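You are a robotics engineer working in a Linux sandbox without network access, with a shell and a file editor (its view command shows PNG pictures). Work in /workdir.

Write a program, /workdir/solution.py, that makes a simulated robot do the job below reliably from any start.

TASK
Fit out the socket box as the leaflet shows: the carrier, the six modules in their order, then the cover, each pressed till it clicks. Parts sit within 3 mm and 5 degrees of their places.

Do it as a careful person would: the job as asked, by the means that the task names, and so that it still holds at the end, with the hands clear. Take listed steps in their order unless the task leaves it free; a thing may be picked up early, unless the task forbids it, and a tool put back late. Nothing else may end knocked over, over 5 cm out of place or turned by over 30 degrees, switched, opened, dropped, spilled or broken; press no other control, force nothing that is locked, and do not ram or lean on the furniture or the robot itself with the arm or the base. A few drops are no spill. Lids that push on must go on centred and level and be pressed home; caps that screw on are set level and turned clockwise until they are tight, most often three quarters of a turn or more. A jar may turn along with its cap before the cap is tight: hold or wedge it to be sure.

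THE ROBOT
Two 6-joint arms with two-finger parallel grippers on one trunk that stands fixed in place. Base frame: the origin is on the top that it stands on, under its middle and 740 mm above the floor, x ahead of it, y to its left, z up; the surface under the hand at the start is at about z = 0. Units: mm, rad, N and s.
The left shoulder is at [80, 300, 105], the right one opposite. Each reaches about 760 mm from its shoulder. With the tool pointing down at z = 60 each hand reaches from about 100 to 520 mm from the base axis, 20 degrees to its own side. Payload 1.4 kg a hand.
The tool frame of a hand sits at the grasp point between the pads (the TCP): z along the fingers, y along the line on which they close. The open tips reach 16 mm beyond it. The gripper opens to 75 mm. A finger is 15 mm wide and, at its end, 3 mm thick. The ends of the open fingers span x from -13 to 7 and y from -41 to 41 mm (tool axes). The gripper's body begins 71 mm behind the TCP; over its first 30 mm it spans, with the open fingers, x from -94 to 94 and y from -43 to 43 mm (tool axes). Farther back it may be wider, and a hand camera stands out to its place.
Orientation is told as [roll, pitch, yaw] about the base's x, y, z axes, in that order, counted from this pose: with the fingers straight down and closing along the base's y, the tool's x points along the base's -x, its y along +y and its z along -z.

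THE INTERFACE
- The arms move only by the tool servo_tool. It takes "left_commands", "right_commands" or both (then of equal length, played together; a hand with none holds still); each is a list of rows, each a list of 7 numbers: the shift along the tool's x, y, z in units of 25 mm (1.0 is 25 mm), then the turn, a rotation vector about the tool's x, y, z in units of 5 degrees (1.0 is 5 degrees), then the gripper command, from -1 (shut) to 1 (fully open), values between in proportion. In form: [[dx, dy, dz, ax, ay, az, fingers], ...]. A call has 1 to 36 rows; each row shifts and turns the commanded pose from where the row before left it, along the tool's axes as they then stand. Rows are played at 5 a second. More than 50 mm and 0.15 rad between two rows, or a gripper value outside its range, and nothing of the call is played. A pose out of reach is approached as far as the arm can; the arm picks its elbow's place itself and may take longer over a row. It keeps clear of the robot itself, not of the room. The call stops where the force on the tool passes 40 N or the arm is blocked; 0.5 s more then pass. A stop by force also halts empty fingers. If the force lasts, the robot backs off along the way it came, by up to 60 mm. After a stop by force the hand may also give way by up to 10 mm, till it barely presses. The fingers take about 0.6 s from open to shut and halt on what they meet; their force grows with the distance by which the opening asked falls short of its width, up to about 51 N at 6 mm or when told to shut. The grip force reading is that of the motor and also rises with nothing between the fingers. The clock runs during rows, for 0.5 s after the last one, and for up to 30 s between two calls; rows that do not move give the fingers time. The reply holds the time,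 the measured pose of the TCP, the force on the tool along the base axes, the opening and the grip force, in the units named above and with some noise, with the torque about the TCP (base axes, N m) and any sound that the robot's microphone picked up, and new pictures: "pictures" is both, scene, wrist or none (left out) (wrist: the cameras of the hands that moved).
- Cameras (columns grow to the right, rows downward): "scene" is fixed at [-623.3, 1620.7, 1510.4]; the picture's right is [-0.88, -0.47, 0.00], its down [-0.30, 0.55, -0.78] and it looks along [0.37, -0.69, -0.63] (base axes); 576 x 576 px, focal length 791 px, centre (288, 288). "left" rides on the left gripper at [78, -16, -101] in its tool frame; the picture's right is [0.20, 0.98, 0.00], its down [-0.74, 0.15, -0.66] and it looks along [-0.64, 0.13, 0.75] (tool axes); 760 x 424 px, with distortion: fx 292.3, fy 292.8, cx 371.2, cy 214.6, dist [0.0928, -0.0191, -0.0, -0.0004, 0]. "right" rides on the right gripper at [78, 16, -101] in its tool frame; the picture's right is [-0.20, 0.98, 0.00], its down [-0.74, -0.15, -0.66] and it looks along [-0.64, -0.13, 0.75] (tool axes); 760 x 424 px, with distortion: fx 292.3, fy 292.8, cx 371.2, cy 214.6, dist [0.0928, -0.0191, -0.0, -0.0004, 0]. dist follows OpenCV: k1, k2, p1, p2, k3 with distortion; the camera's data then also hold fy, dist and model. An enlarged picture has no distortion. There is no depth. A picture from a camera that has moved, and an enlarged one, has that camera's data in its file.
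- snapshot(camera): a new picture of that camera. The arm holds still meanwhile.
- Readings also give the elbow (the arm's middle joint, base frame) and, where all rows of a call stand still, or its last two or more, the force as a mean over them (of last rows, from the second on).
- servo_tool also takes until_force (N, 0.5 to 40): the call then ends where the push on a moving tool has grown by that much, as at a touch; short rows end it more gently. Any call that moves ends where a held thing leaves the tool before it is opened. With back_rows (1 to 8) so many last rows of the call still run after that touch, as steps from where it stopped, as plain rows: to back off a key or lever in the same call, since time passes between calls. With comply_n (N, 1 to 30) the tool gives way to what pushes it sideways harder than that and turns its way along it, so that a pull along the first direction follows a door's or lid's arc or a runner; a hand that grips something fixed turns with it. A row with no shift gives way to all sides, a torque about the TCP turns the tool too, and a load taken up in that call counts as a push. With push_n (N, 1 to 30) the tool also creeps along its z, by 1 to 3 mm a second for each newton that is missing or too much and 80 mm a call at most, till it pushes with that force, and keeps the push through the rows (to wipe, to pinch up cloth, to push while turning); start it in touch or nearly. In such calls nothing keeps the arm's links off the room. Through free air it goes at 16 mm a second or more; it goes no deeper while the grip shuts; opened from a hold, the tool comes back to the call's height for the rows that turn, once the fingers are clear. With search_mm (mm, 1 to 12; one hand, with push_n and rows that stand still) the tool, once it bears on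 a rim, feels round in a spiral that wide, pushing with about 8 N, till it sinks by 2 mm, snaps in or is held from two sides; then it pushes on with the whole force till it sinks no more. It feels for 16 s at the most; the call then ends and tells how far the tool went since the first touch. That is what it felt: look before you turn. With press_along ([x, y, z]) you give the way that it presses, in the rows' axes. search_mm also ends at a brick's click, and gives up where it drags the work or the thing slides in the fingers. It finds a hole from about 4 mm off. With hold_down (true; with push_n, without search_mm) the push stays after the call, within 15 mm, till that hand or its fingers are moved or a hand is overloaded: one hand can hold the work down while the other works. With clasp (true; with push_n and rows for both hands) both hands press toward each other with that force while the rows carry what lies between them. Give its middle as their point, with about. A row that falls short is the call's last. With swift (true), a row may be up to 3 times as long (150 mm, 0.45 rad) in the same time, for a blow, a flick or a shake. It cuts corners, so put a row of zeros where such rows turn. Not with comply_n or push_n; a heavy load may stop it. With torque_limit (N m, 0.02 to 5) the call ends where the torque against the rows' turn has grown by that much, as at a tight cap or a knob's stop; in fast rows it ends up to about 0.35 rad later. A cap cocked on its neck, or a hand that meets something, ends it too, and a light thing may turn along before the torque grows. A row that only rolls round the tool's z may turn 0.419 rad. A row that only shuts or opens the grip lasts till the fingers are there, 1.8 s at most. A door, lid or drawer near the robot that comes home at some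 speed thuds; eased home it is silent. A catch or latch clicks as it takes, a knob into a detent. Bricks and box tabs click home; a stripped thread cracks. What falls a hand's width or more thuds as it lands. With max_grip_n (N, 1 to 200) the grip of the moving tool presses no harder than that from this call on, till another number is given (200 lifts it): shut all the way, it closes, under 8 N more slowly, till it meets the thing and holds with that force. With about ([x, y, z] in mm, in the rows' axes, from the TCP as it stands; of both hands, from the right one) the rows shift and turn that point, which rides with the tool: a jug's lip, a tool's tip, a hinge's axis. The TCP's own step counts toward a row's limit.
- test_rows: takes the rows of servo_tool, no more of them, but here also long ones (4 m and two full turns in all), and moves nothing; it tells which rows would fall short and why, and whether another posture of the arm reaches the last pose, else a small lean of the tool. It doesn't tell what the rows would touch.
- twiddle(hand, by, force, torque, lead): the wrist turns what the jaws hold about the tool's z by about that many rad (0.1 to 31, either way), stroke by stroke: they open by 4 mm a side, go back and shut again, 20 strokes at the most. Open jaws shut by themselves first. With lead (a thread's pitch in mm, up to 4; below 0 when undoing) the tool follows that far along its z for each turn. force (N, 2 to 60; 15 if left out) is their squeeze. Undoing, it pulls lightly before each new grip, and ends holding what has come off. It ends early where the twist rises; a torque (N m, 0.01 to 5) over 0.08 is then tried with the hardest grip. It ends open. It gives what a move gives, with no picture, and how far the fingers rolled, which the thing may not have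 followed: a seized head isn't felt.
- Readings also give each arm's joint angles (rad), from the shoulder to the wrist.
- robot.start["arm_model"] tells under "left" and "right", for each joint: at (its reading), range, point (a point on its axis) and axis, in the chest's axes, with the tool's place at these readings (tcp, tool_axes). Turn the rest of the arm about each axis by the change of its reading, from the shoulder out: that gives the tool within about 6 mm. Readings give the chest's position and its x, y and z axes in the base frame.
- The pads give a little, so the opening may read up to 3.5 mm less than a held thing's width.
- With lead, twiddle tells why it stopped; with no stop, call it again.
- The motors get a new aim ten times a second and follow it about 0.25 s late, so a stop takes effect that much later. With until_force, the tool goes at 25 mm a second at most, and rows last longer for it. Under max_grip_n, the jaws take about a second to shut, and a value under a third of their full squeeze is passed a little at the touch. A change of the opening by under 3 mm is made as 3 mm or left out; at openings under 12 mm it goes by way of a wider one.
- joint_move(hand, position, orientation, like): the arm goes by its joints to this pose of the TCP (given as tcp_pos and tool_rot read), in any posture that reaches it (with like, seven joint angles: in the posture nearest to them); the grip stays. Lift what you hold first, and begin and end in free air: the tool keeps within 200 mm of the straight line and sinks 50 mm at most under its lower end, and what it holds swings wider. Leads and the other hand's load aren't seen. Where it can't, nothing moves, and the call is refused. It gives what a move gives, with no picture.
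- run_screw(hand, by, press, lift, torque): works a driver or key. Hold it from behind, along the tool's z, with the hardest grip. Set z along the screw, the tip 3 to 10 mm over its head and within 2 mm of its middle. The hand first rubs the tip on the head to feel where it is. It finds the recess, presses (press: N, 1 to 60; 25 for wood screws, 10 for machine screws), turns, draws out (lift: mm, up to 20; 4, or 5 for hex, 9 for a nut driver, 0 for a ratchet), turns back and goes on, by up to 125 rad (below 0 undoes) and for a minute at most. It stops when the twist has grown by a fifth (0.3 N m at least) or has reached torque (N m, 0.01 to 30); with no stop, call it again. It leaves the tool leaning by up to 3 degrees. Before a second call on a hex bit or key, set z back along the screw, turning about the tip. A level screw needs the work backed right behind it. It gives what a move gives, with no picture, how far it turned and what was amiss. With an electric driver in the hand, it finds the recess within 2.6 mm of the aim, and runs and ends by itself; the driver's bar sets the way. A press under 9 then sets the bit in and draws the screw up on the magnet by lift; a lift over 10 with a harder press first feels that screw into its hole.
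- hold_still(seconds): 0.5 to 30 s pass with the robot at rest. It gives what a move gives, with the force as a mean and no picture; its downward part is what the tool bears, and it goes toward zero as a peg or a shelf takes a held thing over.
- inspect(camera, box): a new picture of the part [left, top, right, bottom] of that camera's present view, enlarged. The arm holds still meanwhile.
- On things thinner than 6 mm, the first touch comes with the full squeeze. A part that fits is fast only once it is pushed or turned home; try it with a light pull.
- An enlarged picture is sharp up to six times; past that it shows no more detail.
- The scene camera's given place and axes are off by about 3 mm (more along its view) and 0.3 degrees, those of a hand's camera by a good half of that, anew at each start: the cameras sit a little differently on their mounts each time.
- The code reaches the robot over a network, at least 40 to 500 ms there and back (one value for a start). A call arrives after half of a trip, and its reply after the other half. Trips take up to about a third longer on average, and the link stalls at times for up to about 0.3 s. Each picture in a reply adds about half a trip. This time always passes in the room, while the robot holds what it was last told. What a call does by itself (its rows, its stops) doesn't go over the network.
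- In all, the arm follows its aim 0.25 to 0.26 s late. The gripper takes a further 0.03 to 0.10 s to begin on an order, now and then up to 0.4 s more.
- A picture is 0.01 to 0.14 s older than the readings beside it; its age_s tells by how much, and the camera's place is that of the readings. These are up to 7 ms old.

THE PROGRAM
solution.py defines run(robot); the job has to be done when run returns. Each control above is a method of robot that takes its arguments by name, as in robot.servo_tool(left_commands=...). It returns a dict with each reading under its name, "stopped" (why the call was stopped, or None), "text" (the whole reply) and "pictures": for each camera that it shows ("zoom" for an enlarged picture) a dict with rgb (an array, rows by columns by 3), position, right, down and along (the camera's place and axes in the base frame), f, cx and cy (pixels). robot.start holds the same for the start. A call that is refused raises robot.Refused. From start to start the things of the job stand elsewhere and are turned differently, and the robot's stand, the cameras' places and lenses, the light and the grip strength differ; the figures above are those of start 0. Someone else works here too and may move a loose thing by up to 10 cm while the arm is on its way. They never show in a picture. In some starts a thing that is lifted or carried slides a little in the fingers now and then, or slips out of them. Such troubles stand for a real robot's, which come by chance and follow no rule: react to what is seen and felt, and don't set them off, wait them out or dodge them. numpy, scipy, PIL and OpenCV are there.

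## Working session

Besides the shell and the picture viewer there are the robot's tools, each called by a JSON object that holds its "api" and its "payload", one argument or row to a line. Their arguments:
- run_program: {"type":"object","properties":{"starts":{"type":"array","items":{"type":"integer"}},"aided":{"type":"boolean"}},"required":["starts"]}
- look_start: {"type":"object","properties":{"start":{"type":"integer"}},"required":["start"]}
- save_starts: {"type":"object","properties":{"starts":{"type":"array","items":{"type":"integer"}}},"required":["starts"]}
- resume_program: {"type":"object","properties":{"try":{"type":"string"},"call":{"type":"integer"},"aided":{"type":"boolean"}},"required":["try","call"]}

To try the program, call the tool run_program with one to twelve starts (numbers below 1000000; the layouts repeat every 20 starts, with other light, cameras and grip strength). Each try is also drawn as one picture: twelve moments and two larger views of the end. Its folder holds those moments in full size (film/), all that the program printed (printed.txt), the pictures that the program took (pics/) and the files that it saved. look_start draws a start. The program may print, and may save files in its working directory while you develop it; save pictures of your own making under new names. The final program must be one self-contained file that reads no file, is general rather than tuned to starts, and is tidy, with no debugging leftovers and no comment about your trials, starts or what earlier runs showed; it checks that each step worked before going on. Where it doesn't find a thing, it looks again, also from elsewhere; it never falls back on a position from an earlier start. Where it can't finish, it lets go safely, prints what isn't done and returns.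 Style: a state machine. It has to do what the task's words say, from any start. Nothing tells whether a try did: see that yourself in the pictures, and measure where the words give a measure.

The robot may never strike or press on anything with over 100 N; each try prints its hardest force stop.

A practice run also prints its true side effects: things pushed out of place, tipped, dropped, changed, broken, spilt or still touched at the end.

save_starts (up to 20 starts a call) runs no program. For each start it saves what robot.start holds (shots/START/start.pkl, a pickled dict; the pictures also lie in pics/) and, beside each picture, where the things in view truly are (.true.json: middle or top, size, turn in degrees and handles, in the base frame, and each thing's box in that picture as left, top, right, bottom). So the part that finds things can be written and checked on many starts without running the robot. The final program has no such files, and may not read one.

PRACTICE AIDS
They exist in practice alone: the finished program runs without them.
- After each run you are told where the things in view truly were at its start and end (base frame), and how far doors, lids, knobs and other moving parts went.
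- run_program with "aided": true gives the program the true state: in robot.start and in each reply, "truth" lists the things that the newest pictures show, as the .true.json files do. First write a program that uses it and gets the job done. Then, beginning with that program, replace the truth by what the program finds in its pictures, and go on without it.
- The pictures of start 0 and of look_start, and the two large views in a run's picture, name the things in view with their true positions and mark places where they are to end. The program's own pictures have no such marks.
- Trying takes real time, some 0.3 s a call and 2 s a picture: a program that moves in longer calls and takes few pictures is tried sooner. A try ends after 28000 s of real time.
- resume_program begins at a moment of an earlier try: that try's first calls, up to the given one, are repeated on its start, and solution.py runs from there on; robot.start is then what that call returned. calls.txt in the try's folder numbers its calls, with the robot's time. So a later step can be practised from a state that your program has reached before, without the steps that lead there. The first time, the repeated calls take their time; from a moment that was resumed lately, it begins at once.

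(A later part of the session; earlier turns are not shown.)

```bash
cd /workdir; head -c 29000 src/p8*.py
```

```text
# ---------------------------------------------------------------- the job

class Job:
    """The state machine. Each state does one step, checks it and returns the next state."""

    def __init__(self, robot):
        self.robot, self.rng = robot, np.random.default_rng(0)
        self.arms = [Arm(robot, 'left'), Arm(robot, 'right')]
        self.room = Room(self.arms)
        self.arm = self.part = self.plan = self.choice = self.place = None
        self.first_views, self.searches, self.taps, self.along = None, 0, 0, 2

    # ------------------------------------------------------------ getting about

    def travel(self, arm, goal):
        """Takes the arm to these joint angles by a clear way, with the other arm out of the way."""
        self.park(self.arms[arm is self.arms[0]])
        self.move(arm, goal)

    def move(self, arm, goal):
        if arm.slack(goal) < -0.01:
            raise Interrupted('a pose is out of reach')
        if not arm.in_step:
            arm.get_in_step()
        corners = arm.route(arm.q, goal, self.room.obstacles(arm, floor=85 if self.room.box_lost else 45), max(arm.width, arm.opening), arm.load, self.rng)
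        if corners is None:
            raise Interrupted('no clear way')
        arm.go(corners)

    def park(self, arm):
        if np.abs(arm.parked - arm.q).max() > 0.15:
            self.move(arm, arm.parked)
            arm.in_step = False

    def sweep(self, arm):
        """Pictures of all that lies within the arm's reach."""
        views = []
        if arm.held is None:
            arm.set_fingers(0)
        for reach, height, lean, headings in ((190, 200, 14, (-55, -15, 25, 60)), (290, 215, 22, (50, 17, -17, -50))):
            for heading in headings:
                self.travel(arm, arm.outlook(heading * DEG, reach, height, lean * DEG))
                views.append(self.without_load(arm.look()))
        return views

    @staticmethod
    def without_load(view):
        arm = view.arm
        if arm.held:
            view.block(arm.held.shape.hulls(arm.tool @ inverse(arm.grasp)), 1.5)
        return view

    def viewpoints(self, arm, shape, placed, count, nearest, farthest):
        """Joint angles from which the camera sees much of a shape, as unlike each other as may be."""
        rng, n, middle = self.rng, 3000, carry(placed, shape.centre)
        rotations = (turns(0, rng.uniform(-0.6, 0.6, n)) @ turns(1, rng.uniform(-0.6, 0.6, n))
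                     @ turns(2, rng.uniform(-np.pi, np.pi, n)) @ DOWN)
        rays = unit(arm.lens.rays(np.c_[rng.uniform(200, 560, n), rng.uniform(70, 170, n)])) @ arm.mount[:3, :3].T
        offsets = rays * rng.uniform(nearest, farthest, (n, 1)) + arm.mount[:3, 3]
        joints = arm.joints_for(pose(rotations, middle - (rotations @ offsets[..., None])[..., 0]))
        joints, chosen = joints[arm.slack(joints) > 0.12], []
        if len(joints):
            cameras = arm.tool_at(joints) @ arm.mount
            sights = cameras[:, :3, 3] - middle
            shown = arm.lens.shows(arm.lens.project(carry(inverse(cameras) @ placed, shape.points[::8]))).mean(1)
            merit = shown - length(sights) / 900 + np.minimum(unit(sights)[:, 2], 0.8)
            merit[arm.clearance(joints, self.room.obstacles(arm, floor=60, planning=True), FULL_OPEN) < 25] = -9
            traits = joints if count > 3 else 2 * unit(sights)
            for _ in range(count):
                novelty = np.min([length(traits - traits[k]) for k in chosen], axis=0) if chosen else 0
                best = np.argmax(merit + 0.35 * np.minimum(novelty, 1.2))
                if merit[best] > -9:
                    chosen.append(best)
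                    merit[best] = -9
        return sorted(joints[chosen], key=lambda q: q[5])

    def look_round(self):
        """Pictures of the box and of the table's back from new places."""
        views, shape = [], self.room.box_shape
        for arm in self.arms:
            for placed, count in (self.room.box, 3), (shift(20, arm.sign * 150), 1), (shift(20, arm.sign * 480), 1):
                for goal in self.viewpoints(arm, shape, placed, count, 250, 400):
                    self.travel(arm, goal)
                    views.append(arm.look())
        return views

    # ------------------------------------------------------------ looking

    def scene_view(self, middle, half):
        wide = View.of(self.robot.start['pictures']['scene'])
        box = frame_round(wide.pixels(middle + CORNERS * half), wide.size)
        return View.of(self.robot.inspect(camera='scene', box=box)['pictures']['zoom'])

    def locate_box(self, views):
        """Finds the box anywhere in the views."""
        shape, best = self.room.assembly(), None
        for view in best_views(views, shape, shift(270, 50), 9):
            best = best_of([best, find_box(view, shape)])
            if best.edges > 0.6 and best.seen > 0.6:
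                break
        if best is None or best.edges < 0.45:
            raise Interrupted('the box is not in sight')
        self.room.box = right_way_round(views, shape, flat_pose(*best.pose[:2, 3], 0, yaw_of(best.pose)))

    def calibrate(self, views):
        """Calibrates the arms on the box, from the views given and from more that are taken for it."""
        room, shape = self.room, self.room.box_shape
        calibration = Calibration(self.arms, room.box)

        def sight(view):
            known = sum(sighting[0] is view.arm for sighting in calibration.sightings) > 1
            room.update_views([view])
            fit = seek_near(view, shape, room.box, 25 if known else 70, (3 if known else 7) * DEG, (30, 30, 15, 0.06, 0.06, 0.1))
            good = fit.edges > 0.6 and fit.seen > 0.4
            self.note('sight', good, fit)
            if good:
                calibration.add(fit)
                calibration.solve()
                room.box = calibration.box
            return good

        for arm in self.arms:
            for view in best_views([view for view in views if view.arm is arm], shape, room.box, 4):
                sight(view)
        for arm in self.arms:
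            failures = 0
            for goal in self.viewpoints(arm, shape, room.box, 8, 200, 420):
                self.travel(arm, goal)
                failures += not sight(arm.look_at(carry(room.box, shape.corners)))
                if failures > 2:
                    raise Interrupted('the box is not where it was')
        room.update_views(views)
        room.box_height = room.box[2, 3]

    def study(self, part, guess):
        """Looks closely at a place from two sides; notes the part's pose if it lies there."""
        shape, views = part.shape, []
        middle = carry(guess, shape.centre)
        for arm in sorted(self.arms, key=lambda arm: length(arm.base - middle)):
            for goal in [] if views or arm.held else self.viewpoints(arm, shape, guess, 2, 190, 400):
                self.travel(arm, goal)
                views.append(arm.look_at(middle + (carry(guess, shape.corners) - middle) * (1.2 if part.frame else 1.7)))
        merit, placed = recognise(views, part, guess) if views else (0, None)
        self.note('study', part, merit, placed, views, guess)
        if merit > 0.42:
            part.pose, part.in_doubt = placed, False
        return merit > 0.42

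    def note(self, *what):
        pass

    def find_parts(self, views):
        """Finds each loose part that is no longer where it was seen, on the table or else on the box."""
        room = self.room
        for part in room.loose:
            fits = [track(view, part.shape, part.pose, 8, 0, (3, 3, 2, 0.02, 0.02, 0.05))
                    for view in best_views(views, part.shape, part.pose, 3)]
            if max((fit.score for fit in fits), default=0) < 0.45 and not self.study(part, part.pose):
                part.pose = None
        missing = [part for part in room.parts if part.pose is None and not part.fitted]
        for part in sorted(missing, key=lambda part: (not part.frame, part.paint in ('white', 'dark'), part.paint == 'dark')):
            taken = [other.middle for other in room.parts if other.pose is not None and not other.frame and not part.frame]
            for guess in islice(candidates(self.top_maps(views, part), part, taken), 6):
                if self.study(part, guess):
                    break

    def top_maps(self, views, part):
        """Maps to seek a part in: of the table, then of what is new on it, on the box's plate and on its top."""
        room = self.room
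        yield TopMap(room.masked(views, True), 23)
        for height in 23, 40, RIM + part.entry / 2 + 8 * (part is room.parts[-1]):
            yield TopMap(room.masked(views, False), height, self.first_views)

    def watch(self, arm, part, rises=(0,)):
        """Fits a loose part anew from where the hand is; it may lie higher than thought by one of the rises."""
        view = arm.look_at(part.middle + (carry(part.pose, part.shape.corners) - part.middle) * (1.1 if part.frame else 1.5))
        self.room.block_nearer(view, part)
        view.screens = [(self.room.assembly(), self.room.box)]
        fit = max((track(view, part.shape, shift(z=rise) @ part.pose, 12, (3 if part.frame else 10) * DEG, (8, 8, 3, 0.05, 0.05, 0.15))
                   for rise in rises), key=lambda fit: fit.merit)
        self.note('watch', part, fit.merit, fit.pose, [view], part.pose)
        if fit.edges * (0.65 + 0.35 * fit.paint) < 0.5 or fit.seen < 0.15:
            part.in_doubt = True
            raise Interrupted(f'the {part.name} is not as it was')
        part.pose = fit.pose @ QUARTER_TURN if pins_across([view], part, fit.pose) else fit.pose

    def check_hold(self, arm, doubt=0.0):
        """Checks that the part is still in the fingers, and sees how it sits there.

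        Against a cluttered ground, a new fit has to beat the old one by the doubt.
        """
        part = arm.held
        if arm.width < arm.held_width - 6:
            raise Interrupted(f'the {part.name} is not in the fingers')
        view = arm.look_at(carry(arm.tool @ inverse(arm.grasp), part.shape.corners + CORNERS * 8))
        view.blocked, view.screens = view.behind_fingers, [(self.room.assembly(), self.room.box)]
        steady, fit = in_fingers(view, part, arm.tool, arm.grasp)
        self.note('hold', part, fit.merit, fit.pose, [view], steady.pose, steady.merit)
        if fit.edges > 0.4 and fit.merit > steady.merit * (1 + doubt) - 0.02:
            arm.grasp = inverse(fit.pose) @ arm.tool
            if pins_across([view], part, fit.pose):
                arm.grasp = QUARTER_TURN @ arm.grasp
                raise Interrupted(f'the {part.name} is held crosswise')

    def watch_box(self, arm, along=2.0, covered=None):
        """Fits the box anew from where the hand is; its place along its length is known to within that much."""
        room, shape = self.room, self.room.assembly()
        view = self.without_load(arm.look_at(carry(room.box, shape.corners)))
        if covered:
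            view.block(covered.shape.hulls(covered.pose), 2)
        level = flat_pose(*room.box[:2, 3], room.box_height, yaw_of(room.box))
        sigmas, last = (along, 2, 1, 0.002, 0.002, 0.01), shift(z=room.box[2, 3] - room.box_height) @ level
        fit = track(view, shape, level, 8 if along > 1 else 0, 1.5 * DEG, sigmas, level)
        for aside in (0, 2.5, -2.5) if fit.edges < 0.62 else ():
            other = track(view, shape, last @ shift(y=aside), 0, 0, sigmas, level)
            fit = other if other.edges > fit.edges + 0.04 else fit
        self.note('box', self.part or room.parts[0], fit.edges, fit.pose, [view], room.box)
        if fit.edges < 0.4 or fit.seen < 0.08:
            room.box_lost = True
            raise Interrupted('the box is not where it was')
        room.box = fit.pose

    # ------------------------------------------------------------ states

    def survey(self):
        """Looks over the table, finds the box, calibrates the arms on it and finds the rest."""
        room, views = self.room, []
        for arm in self.arms:
            arm.calibration = np.zeros(len(ARM_SPREADS))
            self.park(arm)
        scene = [self.scene_view((270, 50, 30), (140, 210, 0)), self.scene_view((540, 80, 130), (60, 350, 130))]
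        table = np.array(list(product(range(120, 400, 10), range(-450, 450, 10), [0.0])))
        for arm in self.arms:
            own = self.sweep(arm)
            arm.tint = np.median(np.vstack([sample(view.image, view.pixels(table))[
                view.shows(view.pixels(table)) & (length(table - view.camera[:3, 3]) < 450)] for view in own]), axis=0)
            for view in own:
                view.balance(arm.tint)
            views += own
        self.locate_box(views + scene[:1])
        self.calibrate(views)
        room.leaflet = find_leaflet(views + scene[1:], room.leaflet_shape)
        if room.leaflet is None:
            raise Interrupted('the leaflet is not in sight')
        self.find_parts(views)
        room.find_boards(room.masked(views, True))
        self.note('survey', views)
        self.first_views = views
        return self.choose

    def search(self):
        """Looks for the box and the parts again."""
        room = self.room
        views = [view for arm in self.arms for view in self.sweep(arm)]
        shape = room.assembly()
        fits = [track(view, shape, room.box, 8, 0, (3, 3, 2, 0.003, 0.003, 0.01)) for view in best_views(views, shape, room.box, 3)]
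        if room.box_lost or max((fit.edges for fit in fits), default=0) < 0.5:
            self.locate_box(views)
            room.box_lost = False
            for arm in self.arms:
                for goal in self.viewpoints(arm, shape, room.box, 1, 200, 420):
                    self.travel(arm, goal)
                    self.watch_box(arm)
        if not any(arm.held for arm in self.arms):
            self.find_parts(views + (self.look_round() if self.searches else []))
            self.searches = (self.searches + 1) * (room.next_part.pose is None)
            if self.searches:
                raise Interrupted(f'the {room.next_part.name} is not in sight')
        return self.choose

    def choose(self):
        """Picks the next part, or one that is in its way, and the arm and grasp to take it with."""
        room, part = self.room, self.room.next_part
        if part is None:
            return None
        if room.box_lost or part.pose is None:
            return self.search
        for arm in self.arms:
            if arm.held:
                self.arm, self.part, self.plan = arm, arm.held, Plan(room, arm.held)
                return self.carry
        if any(other.in_doubt for other in room.loose):
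            return self.recheck
        plan = self.way_to(part)
        costs = plan.choices()
        if costs.min() == np.inf:
            part.in_doubt = True
            raise Interrupted(f'the {part.name} is out of reach')
        side, self.choice = np.unravel_index(costs.argmin(), costs.shape)
        self.arm, self.part, self.plan = self.arms[side], plan.part, plan
        self.note('choice', costs.min())
        return self.pick

    def way_to(self, part):
        """The plan for a part, or for a neighbour that had better be moved out of its way first."""
        plan = Plan(self.room, part)
        cost = plan.choices().min()
        near = sorted(self.room.loose, key=lambda other: length(other.middle - part.middle))[1:4]
        for group in [[other] for other in near] + [near]:
            if cost > 20 + plan.choices(group).min():
                clearing = min((Plan(self.room, other) for other in group), key=lambda other: other.choices().min())
                if clearing.choices().min() < min(cost, 60):
                    return clearing
        return plan

    def recheck(self):
        """Takes a closer look at the parts that did not show as expected."""
        for part in self.room.loose:
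            if part.in_doubt and not self.study(part, part.pose):
                part.pose = None
        return self.choose

    def pick(self):
        """Comes over the part, looks, goes down, grips and lifts."""
        arm, part, grasps = self.arm, self.part, self.plan.grasps
        width = grasps.widths[self.choice]
        part.failed_grasps.append(part.pose @ grasps.poses[self.choice])
        self.travel(arm, arm.joints_for(hover_over(part.pose @ grasps.poses[self.choice])))
        arm.set_fingers(min(width + FINGER_ROOM, FULL_OPEN))
        self.watch(arm, part)
        goal, costs = part.pose @ grasps.poses[self.choice], self.plan.choices()
        if not self.close_by(arm, hover_over(goal), 20) or not costs[self.arms.index(arm), self.choice] < costs.min() + 8:
            return self.choose
        arm.line(hover_over(goal, 30))
        arm.line(hover_over(goal, 18))
        self.watch(arm, part)
        goal = part.pose @ grasps.poses[self.choice]
        if not self.close_by(arm, hover_over(goal, 18), 8):
            arm.line(hover_over(arm.tool, 27))
            return self.choose
        arm.line(hover_over(goal, 13))
        arm.settle(hover_over(goal, 13), PAD, 25, 1.2)
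        arm.line(goal, 6)
        arm.settle(goal, PAD, 25, 1.2)
        miss = carry(goal, PAD) - carry(arm.tool, PAD)
        self.note('down', miss)
        if length(miss) > 4:
            raise Interrupted(f'the fingers did not get round the {part.name}')
        arm.set_fingers(0)
        self.note('grip', arm.width, width)
        if not width - 5 < arm.width < width + 2.5:
            raise Interrupted(f'the fingers did not close on the {part.name}')
        arm.held, arm.held_width, arm.grasp = part, arm.width, inverse(part.pose) @ arm.tool
        arm.line(hover_over(arm.tool))
        self.check_hold(arm)
        part.failed_grasps.clear()
        return self.carry

    @staticmethod
    def close_by(arm, goal, reach):
        way = step_between(arm.tool, goal)
        return length(way[:3]) < reach and length(way[3:]) < reach * DEG

    def carry(self):
        """Decides between taking the part to its seat and setting it down for a better grasp."""
        arm, part = self.arm, self.part
        twins = np.array([arm.grasp, HALF_TURN @ arm.grasp])
        costs = self.plan.seat_costs(arm, twins, np.full(2, arm.width))
        upright = arm.grasp[2, 2] < -np.cos(38 * DEG) and abs(arm.grasp[1, 1]) > 0.9
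        seating = costs.min() if upright and part is self.room.next_part else np.inf
        if seating > self.plan.setting_down:
            cost, self.place = self.plan.best_place(arm)
            self.note('carry', seating, cost)
            if cost < seating:
                return self.set_down
        if seating == np.inf:
            raise Interrupted(f'there is no place for the {part.name}')
        arm.grasp = twins[costs.argmin()]
        return self.approach

    def set_down(self):
        """Sets the part down, lets go and sees how it stands."""
        arm, part = self.arm, self.part
        self.travel(arm, arm.joints_for(hover_over(self.place @ arm.grasp)))
        self.check_hold(arm)
        goal = self.place @ arm.grasp
        arm.line(hover_over(goal, 8))
        arm.line(hover_over(goal, -1), 4)
        arm.relax()
        part.pose, part.moves = arm.tool @ inverse(arm.grasp), part.moves + 1
        self.let_go(arm, HOVER)
        self.watch(arm, part)
        return self.choose

    def let_go(self, arm, rise):
        arm.held = None
        arm.set_fingers(min(arm.held_width + FINGER_ROOM + 2, FULL_OPEN))
        arm.line(hover_over(arm.tool, rise))

    def over_seat(self, height):
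        return self.room.box @ shift(z=height) @ self.part.seat @ self.arm.grasp

    def side_stops(self):
        """Joint angles on either side of the box from which the part shows against the plainest ground, the better first."""
        arm, part, room, stops = self.arm, self.part, self.room, []
        obstacles, clutter = room.obstacles(arm, planning=True), Obstacles(room.standing_blocks(), -1000)
        corners = carry(inverse(arm.grasp), part.shape.corners)
        behind = np.linspace(corners, 2 * corners - arm.mount[:3, 3], 6).reshape(-1, 3)
        for side in (1, -1):
            offsets = np.array(list(product((0, -50, 50), side * np.array([70, 90, 115]), (15, 45))))
            tools = pose(position=offsets @ room.box[:3, :3].T) @ self.over_seat(part.entry)
            joints = arm.joints_for(tools)
            fine = np.nonzero(arm.slack(joints) > 0.03)[0]
            fine = fine[arm.clearance(joints[fine], obstacles, arm.width, arm.load) > 15]
            if len(fine):
                plain = np.minimum(clutter.gaps(carry(tools[fine], behind)), 10).mean(1)
                merits = 20 * plain * (not part.frame) - length(offsets[fine])
                stops.append((merits.max(), joints[fine[merits.argmax()]]))
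        return [joints for _, joints in sorted(stops, key=lambda stop: -stop[0])]

    def approach(self):
        """From beside the box, sees where its ends are and how the part sits in the fingers."""
        arm, part = self.arm, self.part
        stops = self.side_stops()[:2 if part.frame else 1]
        for k, goal in enumerate(stops):
            self.travel(arm, goal)
            self.watch_box(arm, 0.4 if k else 2)
        self.check_hold(arm)
        self.along = 0.2 if part.frame and stops else 2
        return self.steer

    def steer(self):
        """Brings the part just over its place, till a look shows it lined up."""
        arm, part = self.arm, self.part
        self.travel(arm, arm.joints_for(self.over_seat(part.entry)))
        for k, height in enumerate([part.entry - 3] + [part.mouth + 2.5] * 7):
            self.watch_box(arm, self.along)
            if k < 3:
                self.check_hold(arm, 0.1 if part.frame else 0.35)
            foot = part.shape.corners[::2]
            miss = carry(inverse(self.over_seat(height) @ inverse(arm.grasp)) @ arm.tool @ inverse(arm.grasp), foot) - foot
            self.note('over', np.abs(miss).max(0))
            if k > 1 and np.abs(miss[:, :2]).max() < 0.6 + 0.05 * k and abs(miss[:, 2].mean()) < 2.5:
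                break
            goal = self.over_seat(height)
            if length(step_between(arm.tool, goal)[:3]) > 2.5:
                arm.line(goal, 6)
            arm.settle(goal, carry(inverse(arm.grasp), np.zeros(3)), part.shape.half[0], 0.7 if k else 1.5)
        return self.lower

    def lower(self):
        """Lowers the part into its place; where it stays too high, it is lifted for another try."""
        arm, part = self.arm, self.part
        arm.clicked, self.taps = False, 0
        arm.line(self.over_seat(0), 4)
        self.note('lowered', arm.clicked)
        if not arm.clicked and self.height_over_seat() > part.snug + min(part.jams, 4):
            self.withdraw()
        return self.press

    def withdraw(self):
        self.part.jams += 1
        self.arm.line(hover_over(self.arm.tool, self.part.entry - self.height_over_seat()), 6)
        raise Interrupted(f'the {self.part.name} did not go in')

    def height_over_seat(self):
        return step_between(self.room.box @ self.part.seat, self.arm.tool @ inverse(self.arm.grasp))[2]

    def bear_down(self, tool):
        """Presses ever harder from that pose of the tool, till the part clicks."""
        arm = self.arm
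        try:
            for force in (8, 14, 20, 26, 32):
                if not arm.clicked:
                    arm.push(force, PAD, arm.joints_for(tool))
                    self.note('pushed', force, arm.clicked)
            arm.relax()
        except Interrupted as reason:
            print('The press ended early:', reason)

    def press(self):
        """Presses the part home through the grip, and lets go."""
        self.bear_down(self.over_seat(0))
        self.note('lowered', self.arm.clicked)
        if not self.arm.clicked and self.height_over_seat() > 5:
            self.withdraw()
        self.part.pose = self.room.box @ self.part.seat
        self.let_go(self.arm, 35)
        return self.verify

    def verify(self):
        """A part that has clicked is fitted. Any other is looked at, and pressed again or taken up anew."""
        arm, part = self.arm, self.part
        part.fitted = arm.clicked
        if not part.fitted:
            self.watch_box(arm, covered=part)
            self.watch(arm, part, range(0, int(part.mouth), 4))
            miss = step_between(self.room.box @ part.seat, part.pose)
            self.note('verify', miss)
            if length(miss[:2]) < 3.5 and miss[2] < 10 and length(miss[3:]) < 5 * DEG and self.taps < 2:
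                return self.tap
        arm.line(hover_over(arm.tool, 20))
        return self.choose

    def tap(self):
        """Presses on the part with the fingertips: in a socket's bowl, on the carrier's middle rib, else on the rims."""
        arm, part = self.arm, self.part
        self.taps += 1
        top, opening = ((BOWL_FLOOR, 0) if part.socket else (CAP_TOP, 34) if not part.frame else
                        (CARRIER_TOP, 20) if part.paint == 'dark' else (COVER_TOP, 50))
        rotation = self.over_seat(0)[:3, :3]
        goal = pose(rotation, carry(self.room.box @ part.seat, top * EZ) - rotation @ (1, 0, TIP))
        above = 16 if part.socket else 7
        arm.line(hover_over(goal, above + 8))
        arm.set_fingers(opening)
        arm.line(hover_over(goal, above), 6)
        arm.settle(hover_over(goal, above), PAD, 25, 1.0)
        arm.line(goal, 4)
        self.bear_down(goal)
        part.pose = self.room.box @ part.seat
        arm.line(hover_over(goal, above + 15))
        arm.set_fingers(min(arm.held_width + FINGER_ROOM, FULL_OPEN))
        return self.verify

    def recover(self):
        """Frees the hands after a setback."""
        for arm in self.arms:
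            if arm.held and arm.width < arm.held_width - 6:
                arm.held.pose, arm.held = None, None
            if arm.held is None and arm.opening == 0 and arm.width > 5:
                arm.set_fingers(min(arm.width + FINGER_ROOM, FULL_OPEN))
            if arm.tool[2, 3] < 115:
                arm.line(hover_over(arm.tool, min(45, 125 - arm.tool[2, 3])))
        return self.choose if self.first_views else self.survey

    def finish(self):
        """Sets down what is still held, takes the hands away and tells what is left to do."""
        for arm in self.arms:
            for step in (self.put_away, self.park):
                try:
                    step(arm)
                except Interrupted as reason:
                    print(f'The {arm.side} arm could not clear away: {reason}.')
        left = [part.name for part in self.room.parts if not part.fitted]
        print('Not fitted: ' + ', '.join(left) + '.' if left else 'All parts are fitted.')

    def put_away(self, arm):
        if arm.held:
            self.arm, self.part = arm, arm.held
            self.place = Plan(self.room, arm.held).best_place(arm)[1]
            if self.place is None:
                raise Interrupted(f'there is no place for the {arm.held.name}')
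            self.set_down()
```

```bash
cd /workdir; tail -c +29001 src/p8*.py; cat src/p9*.py; cat dev/hooks.py dev/x3.py dev/x4.py dev/guard.py
```

```text
MOST_STEPS, MOST_SETBACKS = 300, 25


def run(robot):
    job, setbacks = Job(robot), 0
    state = job.survey
    for _ in range(MOST_STEPS):
        try:
            state = state()
        except Interrupted as reason:
            print(f'Setback in {state.__name__}: {reason}.')
            setbacks += 1
            state = job.recover
        if state is None or setbacks > MOST_SETBACKS:
            break
    job.finish()
import pickle as _pk,time as _tm,re as _re,copy as _cp
np.set_printoptions(precision=1,suppress=True,linewidth=190)
cv2.setNumThreads(1)
K6=np.array([1,1,1,57.3,57.3,57.3]);LOG=[];_T0=_tm.process_time();TR={};NC=[0];PL=[]
def say(*a):print(f'[{NC[0]} {_tm.process_time()-_T0:.0f}]',*a,file=_LF,flush=True)
_LF=open('log.txt','w')
def tname(n):return n.split()[-1] if n in('socket box','socket strip leaflet') else n.split()[1]+'board' if 'board' in n else n.split()[0]
def ttruth(r):return {tname(t['name']):t for t in r.get('truth') or []}
def keep(**k):LOG.append(k)
class Spy:
    def __init__(s,r):s.r=r;s.start=r.start;s.Refused=r.Refused;TR.update(ttruth(r.start))
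    def __getattr__(s,n):
        if n[0]=='_':raise AttributeError(n)
        def call(**k):
            try:o=getattr(s.r,n)(**k)
            except s.Refused as e:say('REFUSED',n,e);raise
            NC[0]+=1;TR.update(ttruth(o))
            extra=[l for l in o['text'].split('\n') if not _re.match(r'(stops so far|time|left_|right_|chest|(left|right) joints allow)',l)]
            if n in('servo_tool','joint_move') and (extra or o['stopped']):say('TEXT',o['stopped'],' | '.join(extra)[:300])
            return o
        return call
def packview(v):
    d=dict(v.__dict__);d['screens']=[];d['arm']=v.arm and v.arm.side;d['image']=cv2.imencode('.jpg',np.clip(v.image,0,255).round().astype(np.uint8),[1,97,cv2.IMWRITE_JPEG_SAMPLING_FACTOR,cv2.IMWRITE_JPEG_SAMPLING_FACTOR_444])[1]
    for k in('blocked','behind_fingers'):
        if d.get(k) is not None:d[k]=cv2.imencode('.png',d[k])[1]
    return d
def vs(part,P):
    t=TR.get(part.name.split()[0])
    return f"{carry(P,part.shape.centre)-t['centre']} tilt {tilt_of(P)/DEG:.0f}/{t['tilt']} yaw {(yaw_of(P)/DEG-t['yaw']+90)%180-90:.0f}" if t and P is not None else ''
def report(job):
    room=job.room
    for n,P,c in[('box',room.box,np.array([0,0,29.])),('leaflet',room.leaflet,np.array([0,0,133.]))]+[('moduleboard' if s.half[0]<120 else 'coverboard',P,s.centre) for P,s in room.boards]:
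        t=TR.get(n)
        if t:say(n,carry(P,c)-t['centre'],f'yaw {(yaw_of(P)/DEG-t["yaw"]+180)%360-180:.1f}')
    say('missing',[p.name for p in room.parts if p.pose is None])
    for a in job.arms:say(a.side,a.calibration[:6]/DEG,a.calibration[9:15]*K6,a.calibration[15:]*K6)
def _note(job,tag,*w):
    arm=job.arm;room=job.room
    off=lambda:step_between(room.box@job.part.seat,arm.tool@inverse(arm.grasp))*K6
    if tag in('study','watch','hold','box'):
        part,m,P,views,guess=w[:5]
        keep(tag=tag,n=NC[0],part=part.name,m=m,P=P,guess=guess,views=[packview(v) for v in views],tool=arm and arm.tool,fitted=[p.fitted for p in room.parts],box=room.box,truth=dict(TR),width=arm and arm.width)
        if P is None:return say(tag,part.name,'no view')
        d=step_between(guess,P,part.shape.centre if tag!='box' else part.seat[:3,3]+26*EZ)*K6
        say(tag,part.name.split()[0],f'{m:.2f}',*[f'{x:.2f}' for x in w[5:]],d if tag!='study' else '',vs(part,P) if tag in('study','watch') else f'inhand {carry(inverse(arm.tool)@P,part.shape.centre)} {(inverse(arm.tool)@P)[1,:3]*57.3}' if tag=='hold' else '')
    elif tag=='sight':
        if not w[0]:say('BADSIGHT',w[1].view.arm.side,f'{w[1].edges:.2f} {w[1].seen:.2f}');keep(tag='box',n=NC[0],part='carrier',m=w[1].edges,P=w[1].pose,guess=room.box,views=[packview(w[1].view)],fitted=[0]*8,truth=dict(TR))
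    elif tag=='survey':keep(tag=tag,views=[packview(v) for v in w[0]],truth=dict(TR),parts=[p.pose for p in room.parts],box=room.box,leaflet=room.leaflet,cal=[a.calibration for a in job.arms]);report(job)
    elif tag=='choice':g=job.plan.grasps.poses[job.choice];say('CHOICE',job.part.name,arm.side,f'cost {w[0]:.1f} lean {np.arccos(-g[2,2])/DEG:.0f} tool tilt {np.arccos(-(job.part.pose@g)[2,2])/DEG:.0f} seat',job.plan.seating[job.arms.index(arm),job.choice])
    elif tag in('over','lowered','pushed'):say(tag,*w,off() if arm.held else '','F',arm.reply[arm.side+'_wrist_force'],'w',arm.width)
    elif tag=='verify':say(tag,w[0]*K6,*w[1:])
    else:say(tag,*w)
Job.note=_note
_fp=Job.find_parts
def _find_parts(job,views):
    if job.first_views:keep(tag='search',n=NC[0],views=[packview(v) for v in views],truth=dict(TR),parts=[p.pose for p in job.room.parts],fitted=[p.fitted for p in job.room.parts],box=job.room.box)
    _fp(job,views)
Job.find_parts=_find_parts
def dump():_pk.dump(LOG,open('log.pkl','wb'))
def checkpoint(job,name):
    r=job.robot;job.robot=None;fv=job.first_views;job.first_views=1
    for a in job.arms:a.robot=None;a.reply={k:v for k,v in a.reply.items() if k!='pictures'};a.lens.image=None
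    _pk.dump((job,name,NC[0],TR,r.start['pictures']['scene']),open(f'ck{NC[0]}.pkl','wb'));job.robot=r;job.first_views=fv
    for a in job.arms:a.robot=r
def restore(robot,path):
    job,name,NC[0],tr,scene=_pk.load(open(path,'rb'));TR.update(tr);job.robot=robot
    robot.start=dict(robot.start,pictures={'scene':scene})
    for a in job.arms:a.robot=robot
    return job,getattr(job,name)
def tr(job,part=None):
    job.robot.snapshot(camera=job.arm.side);t=TR[(part or job.part).name.split()[0]];b=TR['box']
    d=turns(2,-b['yaw']*DEG)@(np.array(t['centre'])-b['centre']);say('  TRUE',d[:2],t['foot_top_z'],'tilt',t['tilt'],'yaw',(t['yaw']-b['yaw']+90)%180-90,'box',b['centre'],b['yaw'])
def judge(job):
    for cam in('scene',):job.robot.snapshot(camera=cam)
    if 'box' not in TR:return
    b=TR['box'];out=[]
    for p in job.room.parts:
        t=TR[p.name.split()[0]];d=turns(2,-b['yaw']*DEG)@(np.array(t['centre'])-b['centre'])-p.seat[:3,3]
        dz=t['foot_top_z'][0]-(52 if p.name=='carrier' else 58 if p.frame else 42);yaw=(t['yaw']-b['yaw']+90)%180-90
        if length(d[:2])>2.2 or abs(dz)>1.1 or abs(yaw)>2 or t['tilt']>2:out.append(f'{p.name} {d[:2]} {dz} yaw {yaw} tilt {t["tilt"]}')
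    print('JUDGE',out or 'ok',''.join(str(int(p.fitted)) for p in job.room.parts),'states',CNT)
CNT={}
def loop(job,state,stop,n=80,fails=4):
    try:
        for k in range(n):
            say('==',state.__name__,job.part.name if job.part and state.__name__ in('verify','press') else '')
            if state.__name__ in('survey','search','set_down','approach','tap','pick'):CNT[state.__name__]=CNT.get(state.__name__,0)+1
            if job.first_views:checkpoint(job,state.__name__)
            try:state=state()
            except Interrupted as e:
                say('INTERRUPTED',e);print(NC[0],state.__name__,str(e)[:90]);fails-=1;state=job.recover if fails>0 else None
            if state is None or stop(job,state):break
    finally:dump()
import sys as _sy,types as _ty
_m=_sy.modules['sol']=_ty.ModuleType('sol')
for _k,_v in list(globals().items()):
    if isinstance(_v,type) and _v.__module__=='<run_path>':_v.__module__='sol';setattr(_m,_k,_v)
def run(robot):
    job=Job(Spy(robot));loop(job,job.survey,lambda job,state:False,200,10);job.finish();judge(job)
def run(robot):
    spy=Spy(robot);job=Job(spy);rng=np.random.default_rng(int(abs(robot.start['left_tcp_pos'][0])*1000));cur=['']
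    todo={p.name:rng.choice(['set_down','approach','approach','steer','none']) for p in job.room.parts}
    for n in('carrier','cover'):
        if rng.random()<.4:todo[n]='none'
    base=spy.__getattr__('servo_tool')
    def servo_tool(**k):
        key=[x for x in k if x.endswith('_commands')][0];arm=job.arms[key[0]=='r'];rows=k[key]
        if arm.held and todo[arm.held.name]==cur[0] and len(rows)>6:
            todo[arm.held.name]='none';n=rng.integers(2,min(len(rows),28)+1)
            o=base(**{key:rows[:n]+[[0]*6+[1]]*3+[[0]*6+[-1]]*4});o['stopped']='DEV DROP '+arm.held.name+f" from {np.round(o[arm.side+'_tcp_pos'])}"
            robot.snapshot(camera='scene');NC[0]+=1
            return o
        return base(**k)
    spy.servo_tool=servo_tool
    def stop(job,state):cur[0]=state.__name__
    loop(job,job.survey,stop,300,22);job.finish();judge(job)
import faulthandler as _fh, os as _os
_os.environ['OMP_NUM_THREADS']=_os.environ['OPENBLAS_NUM_THREADS']='1'
_fh.dump_traceback_later(3000,exit=True)
```

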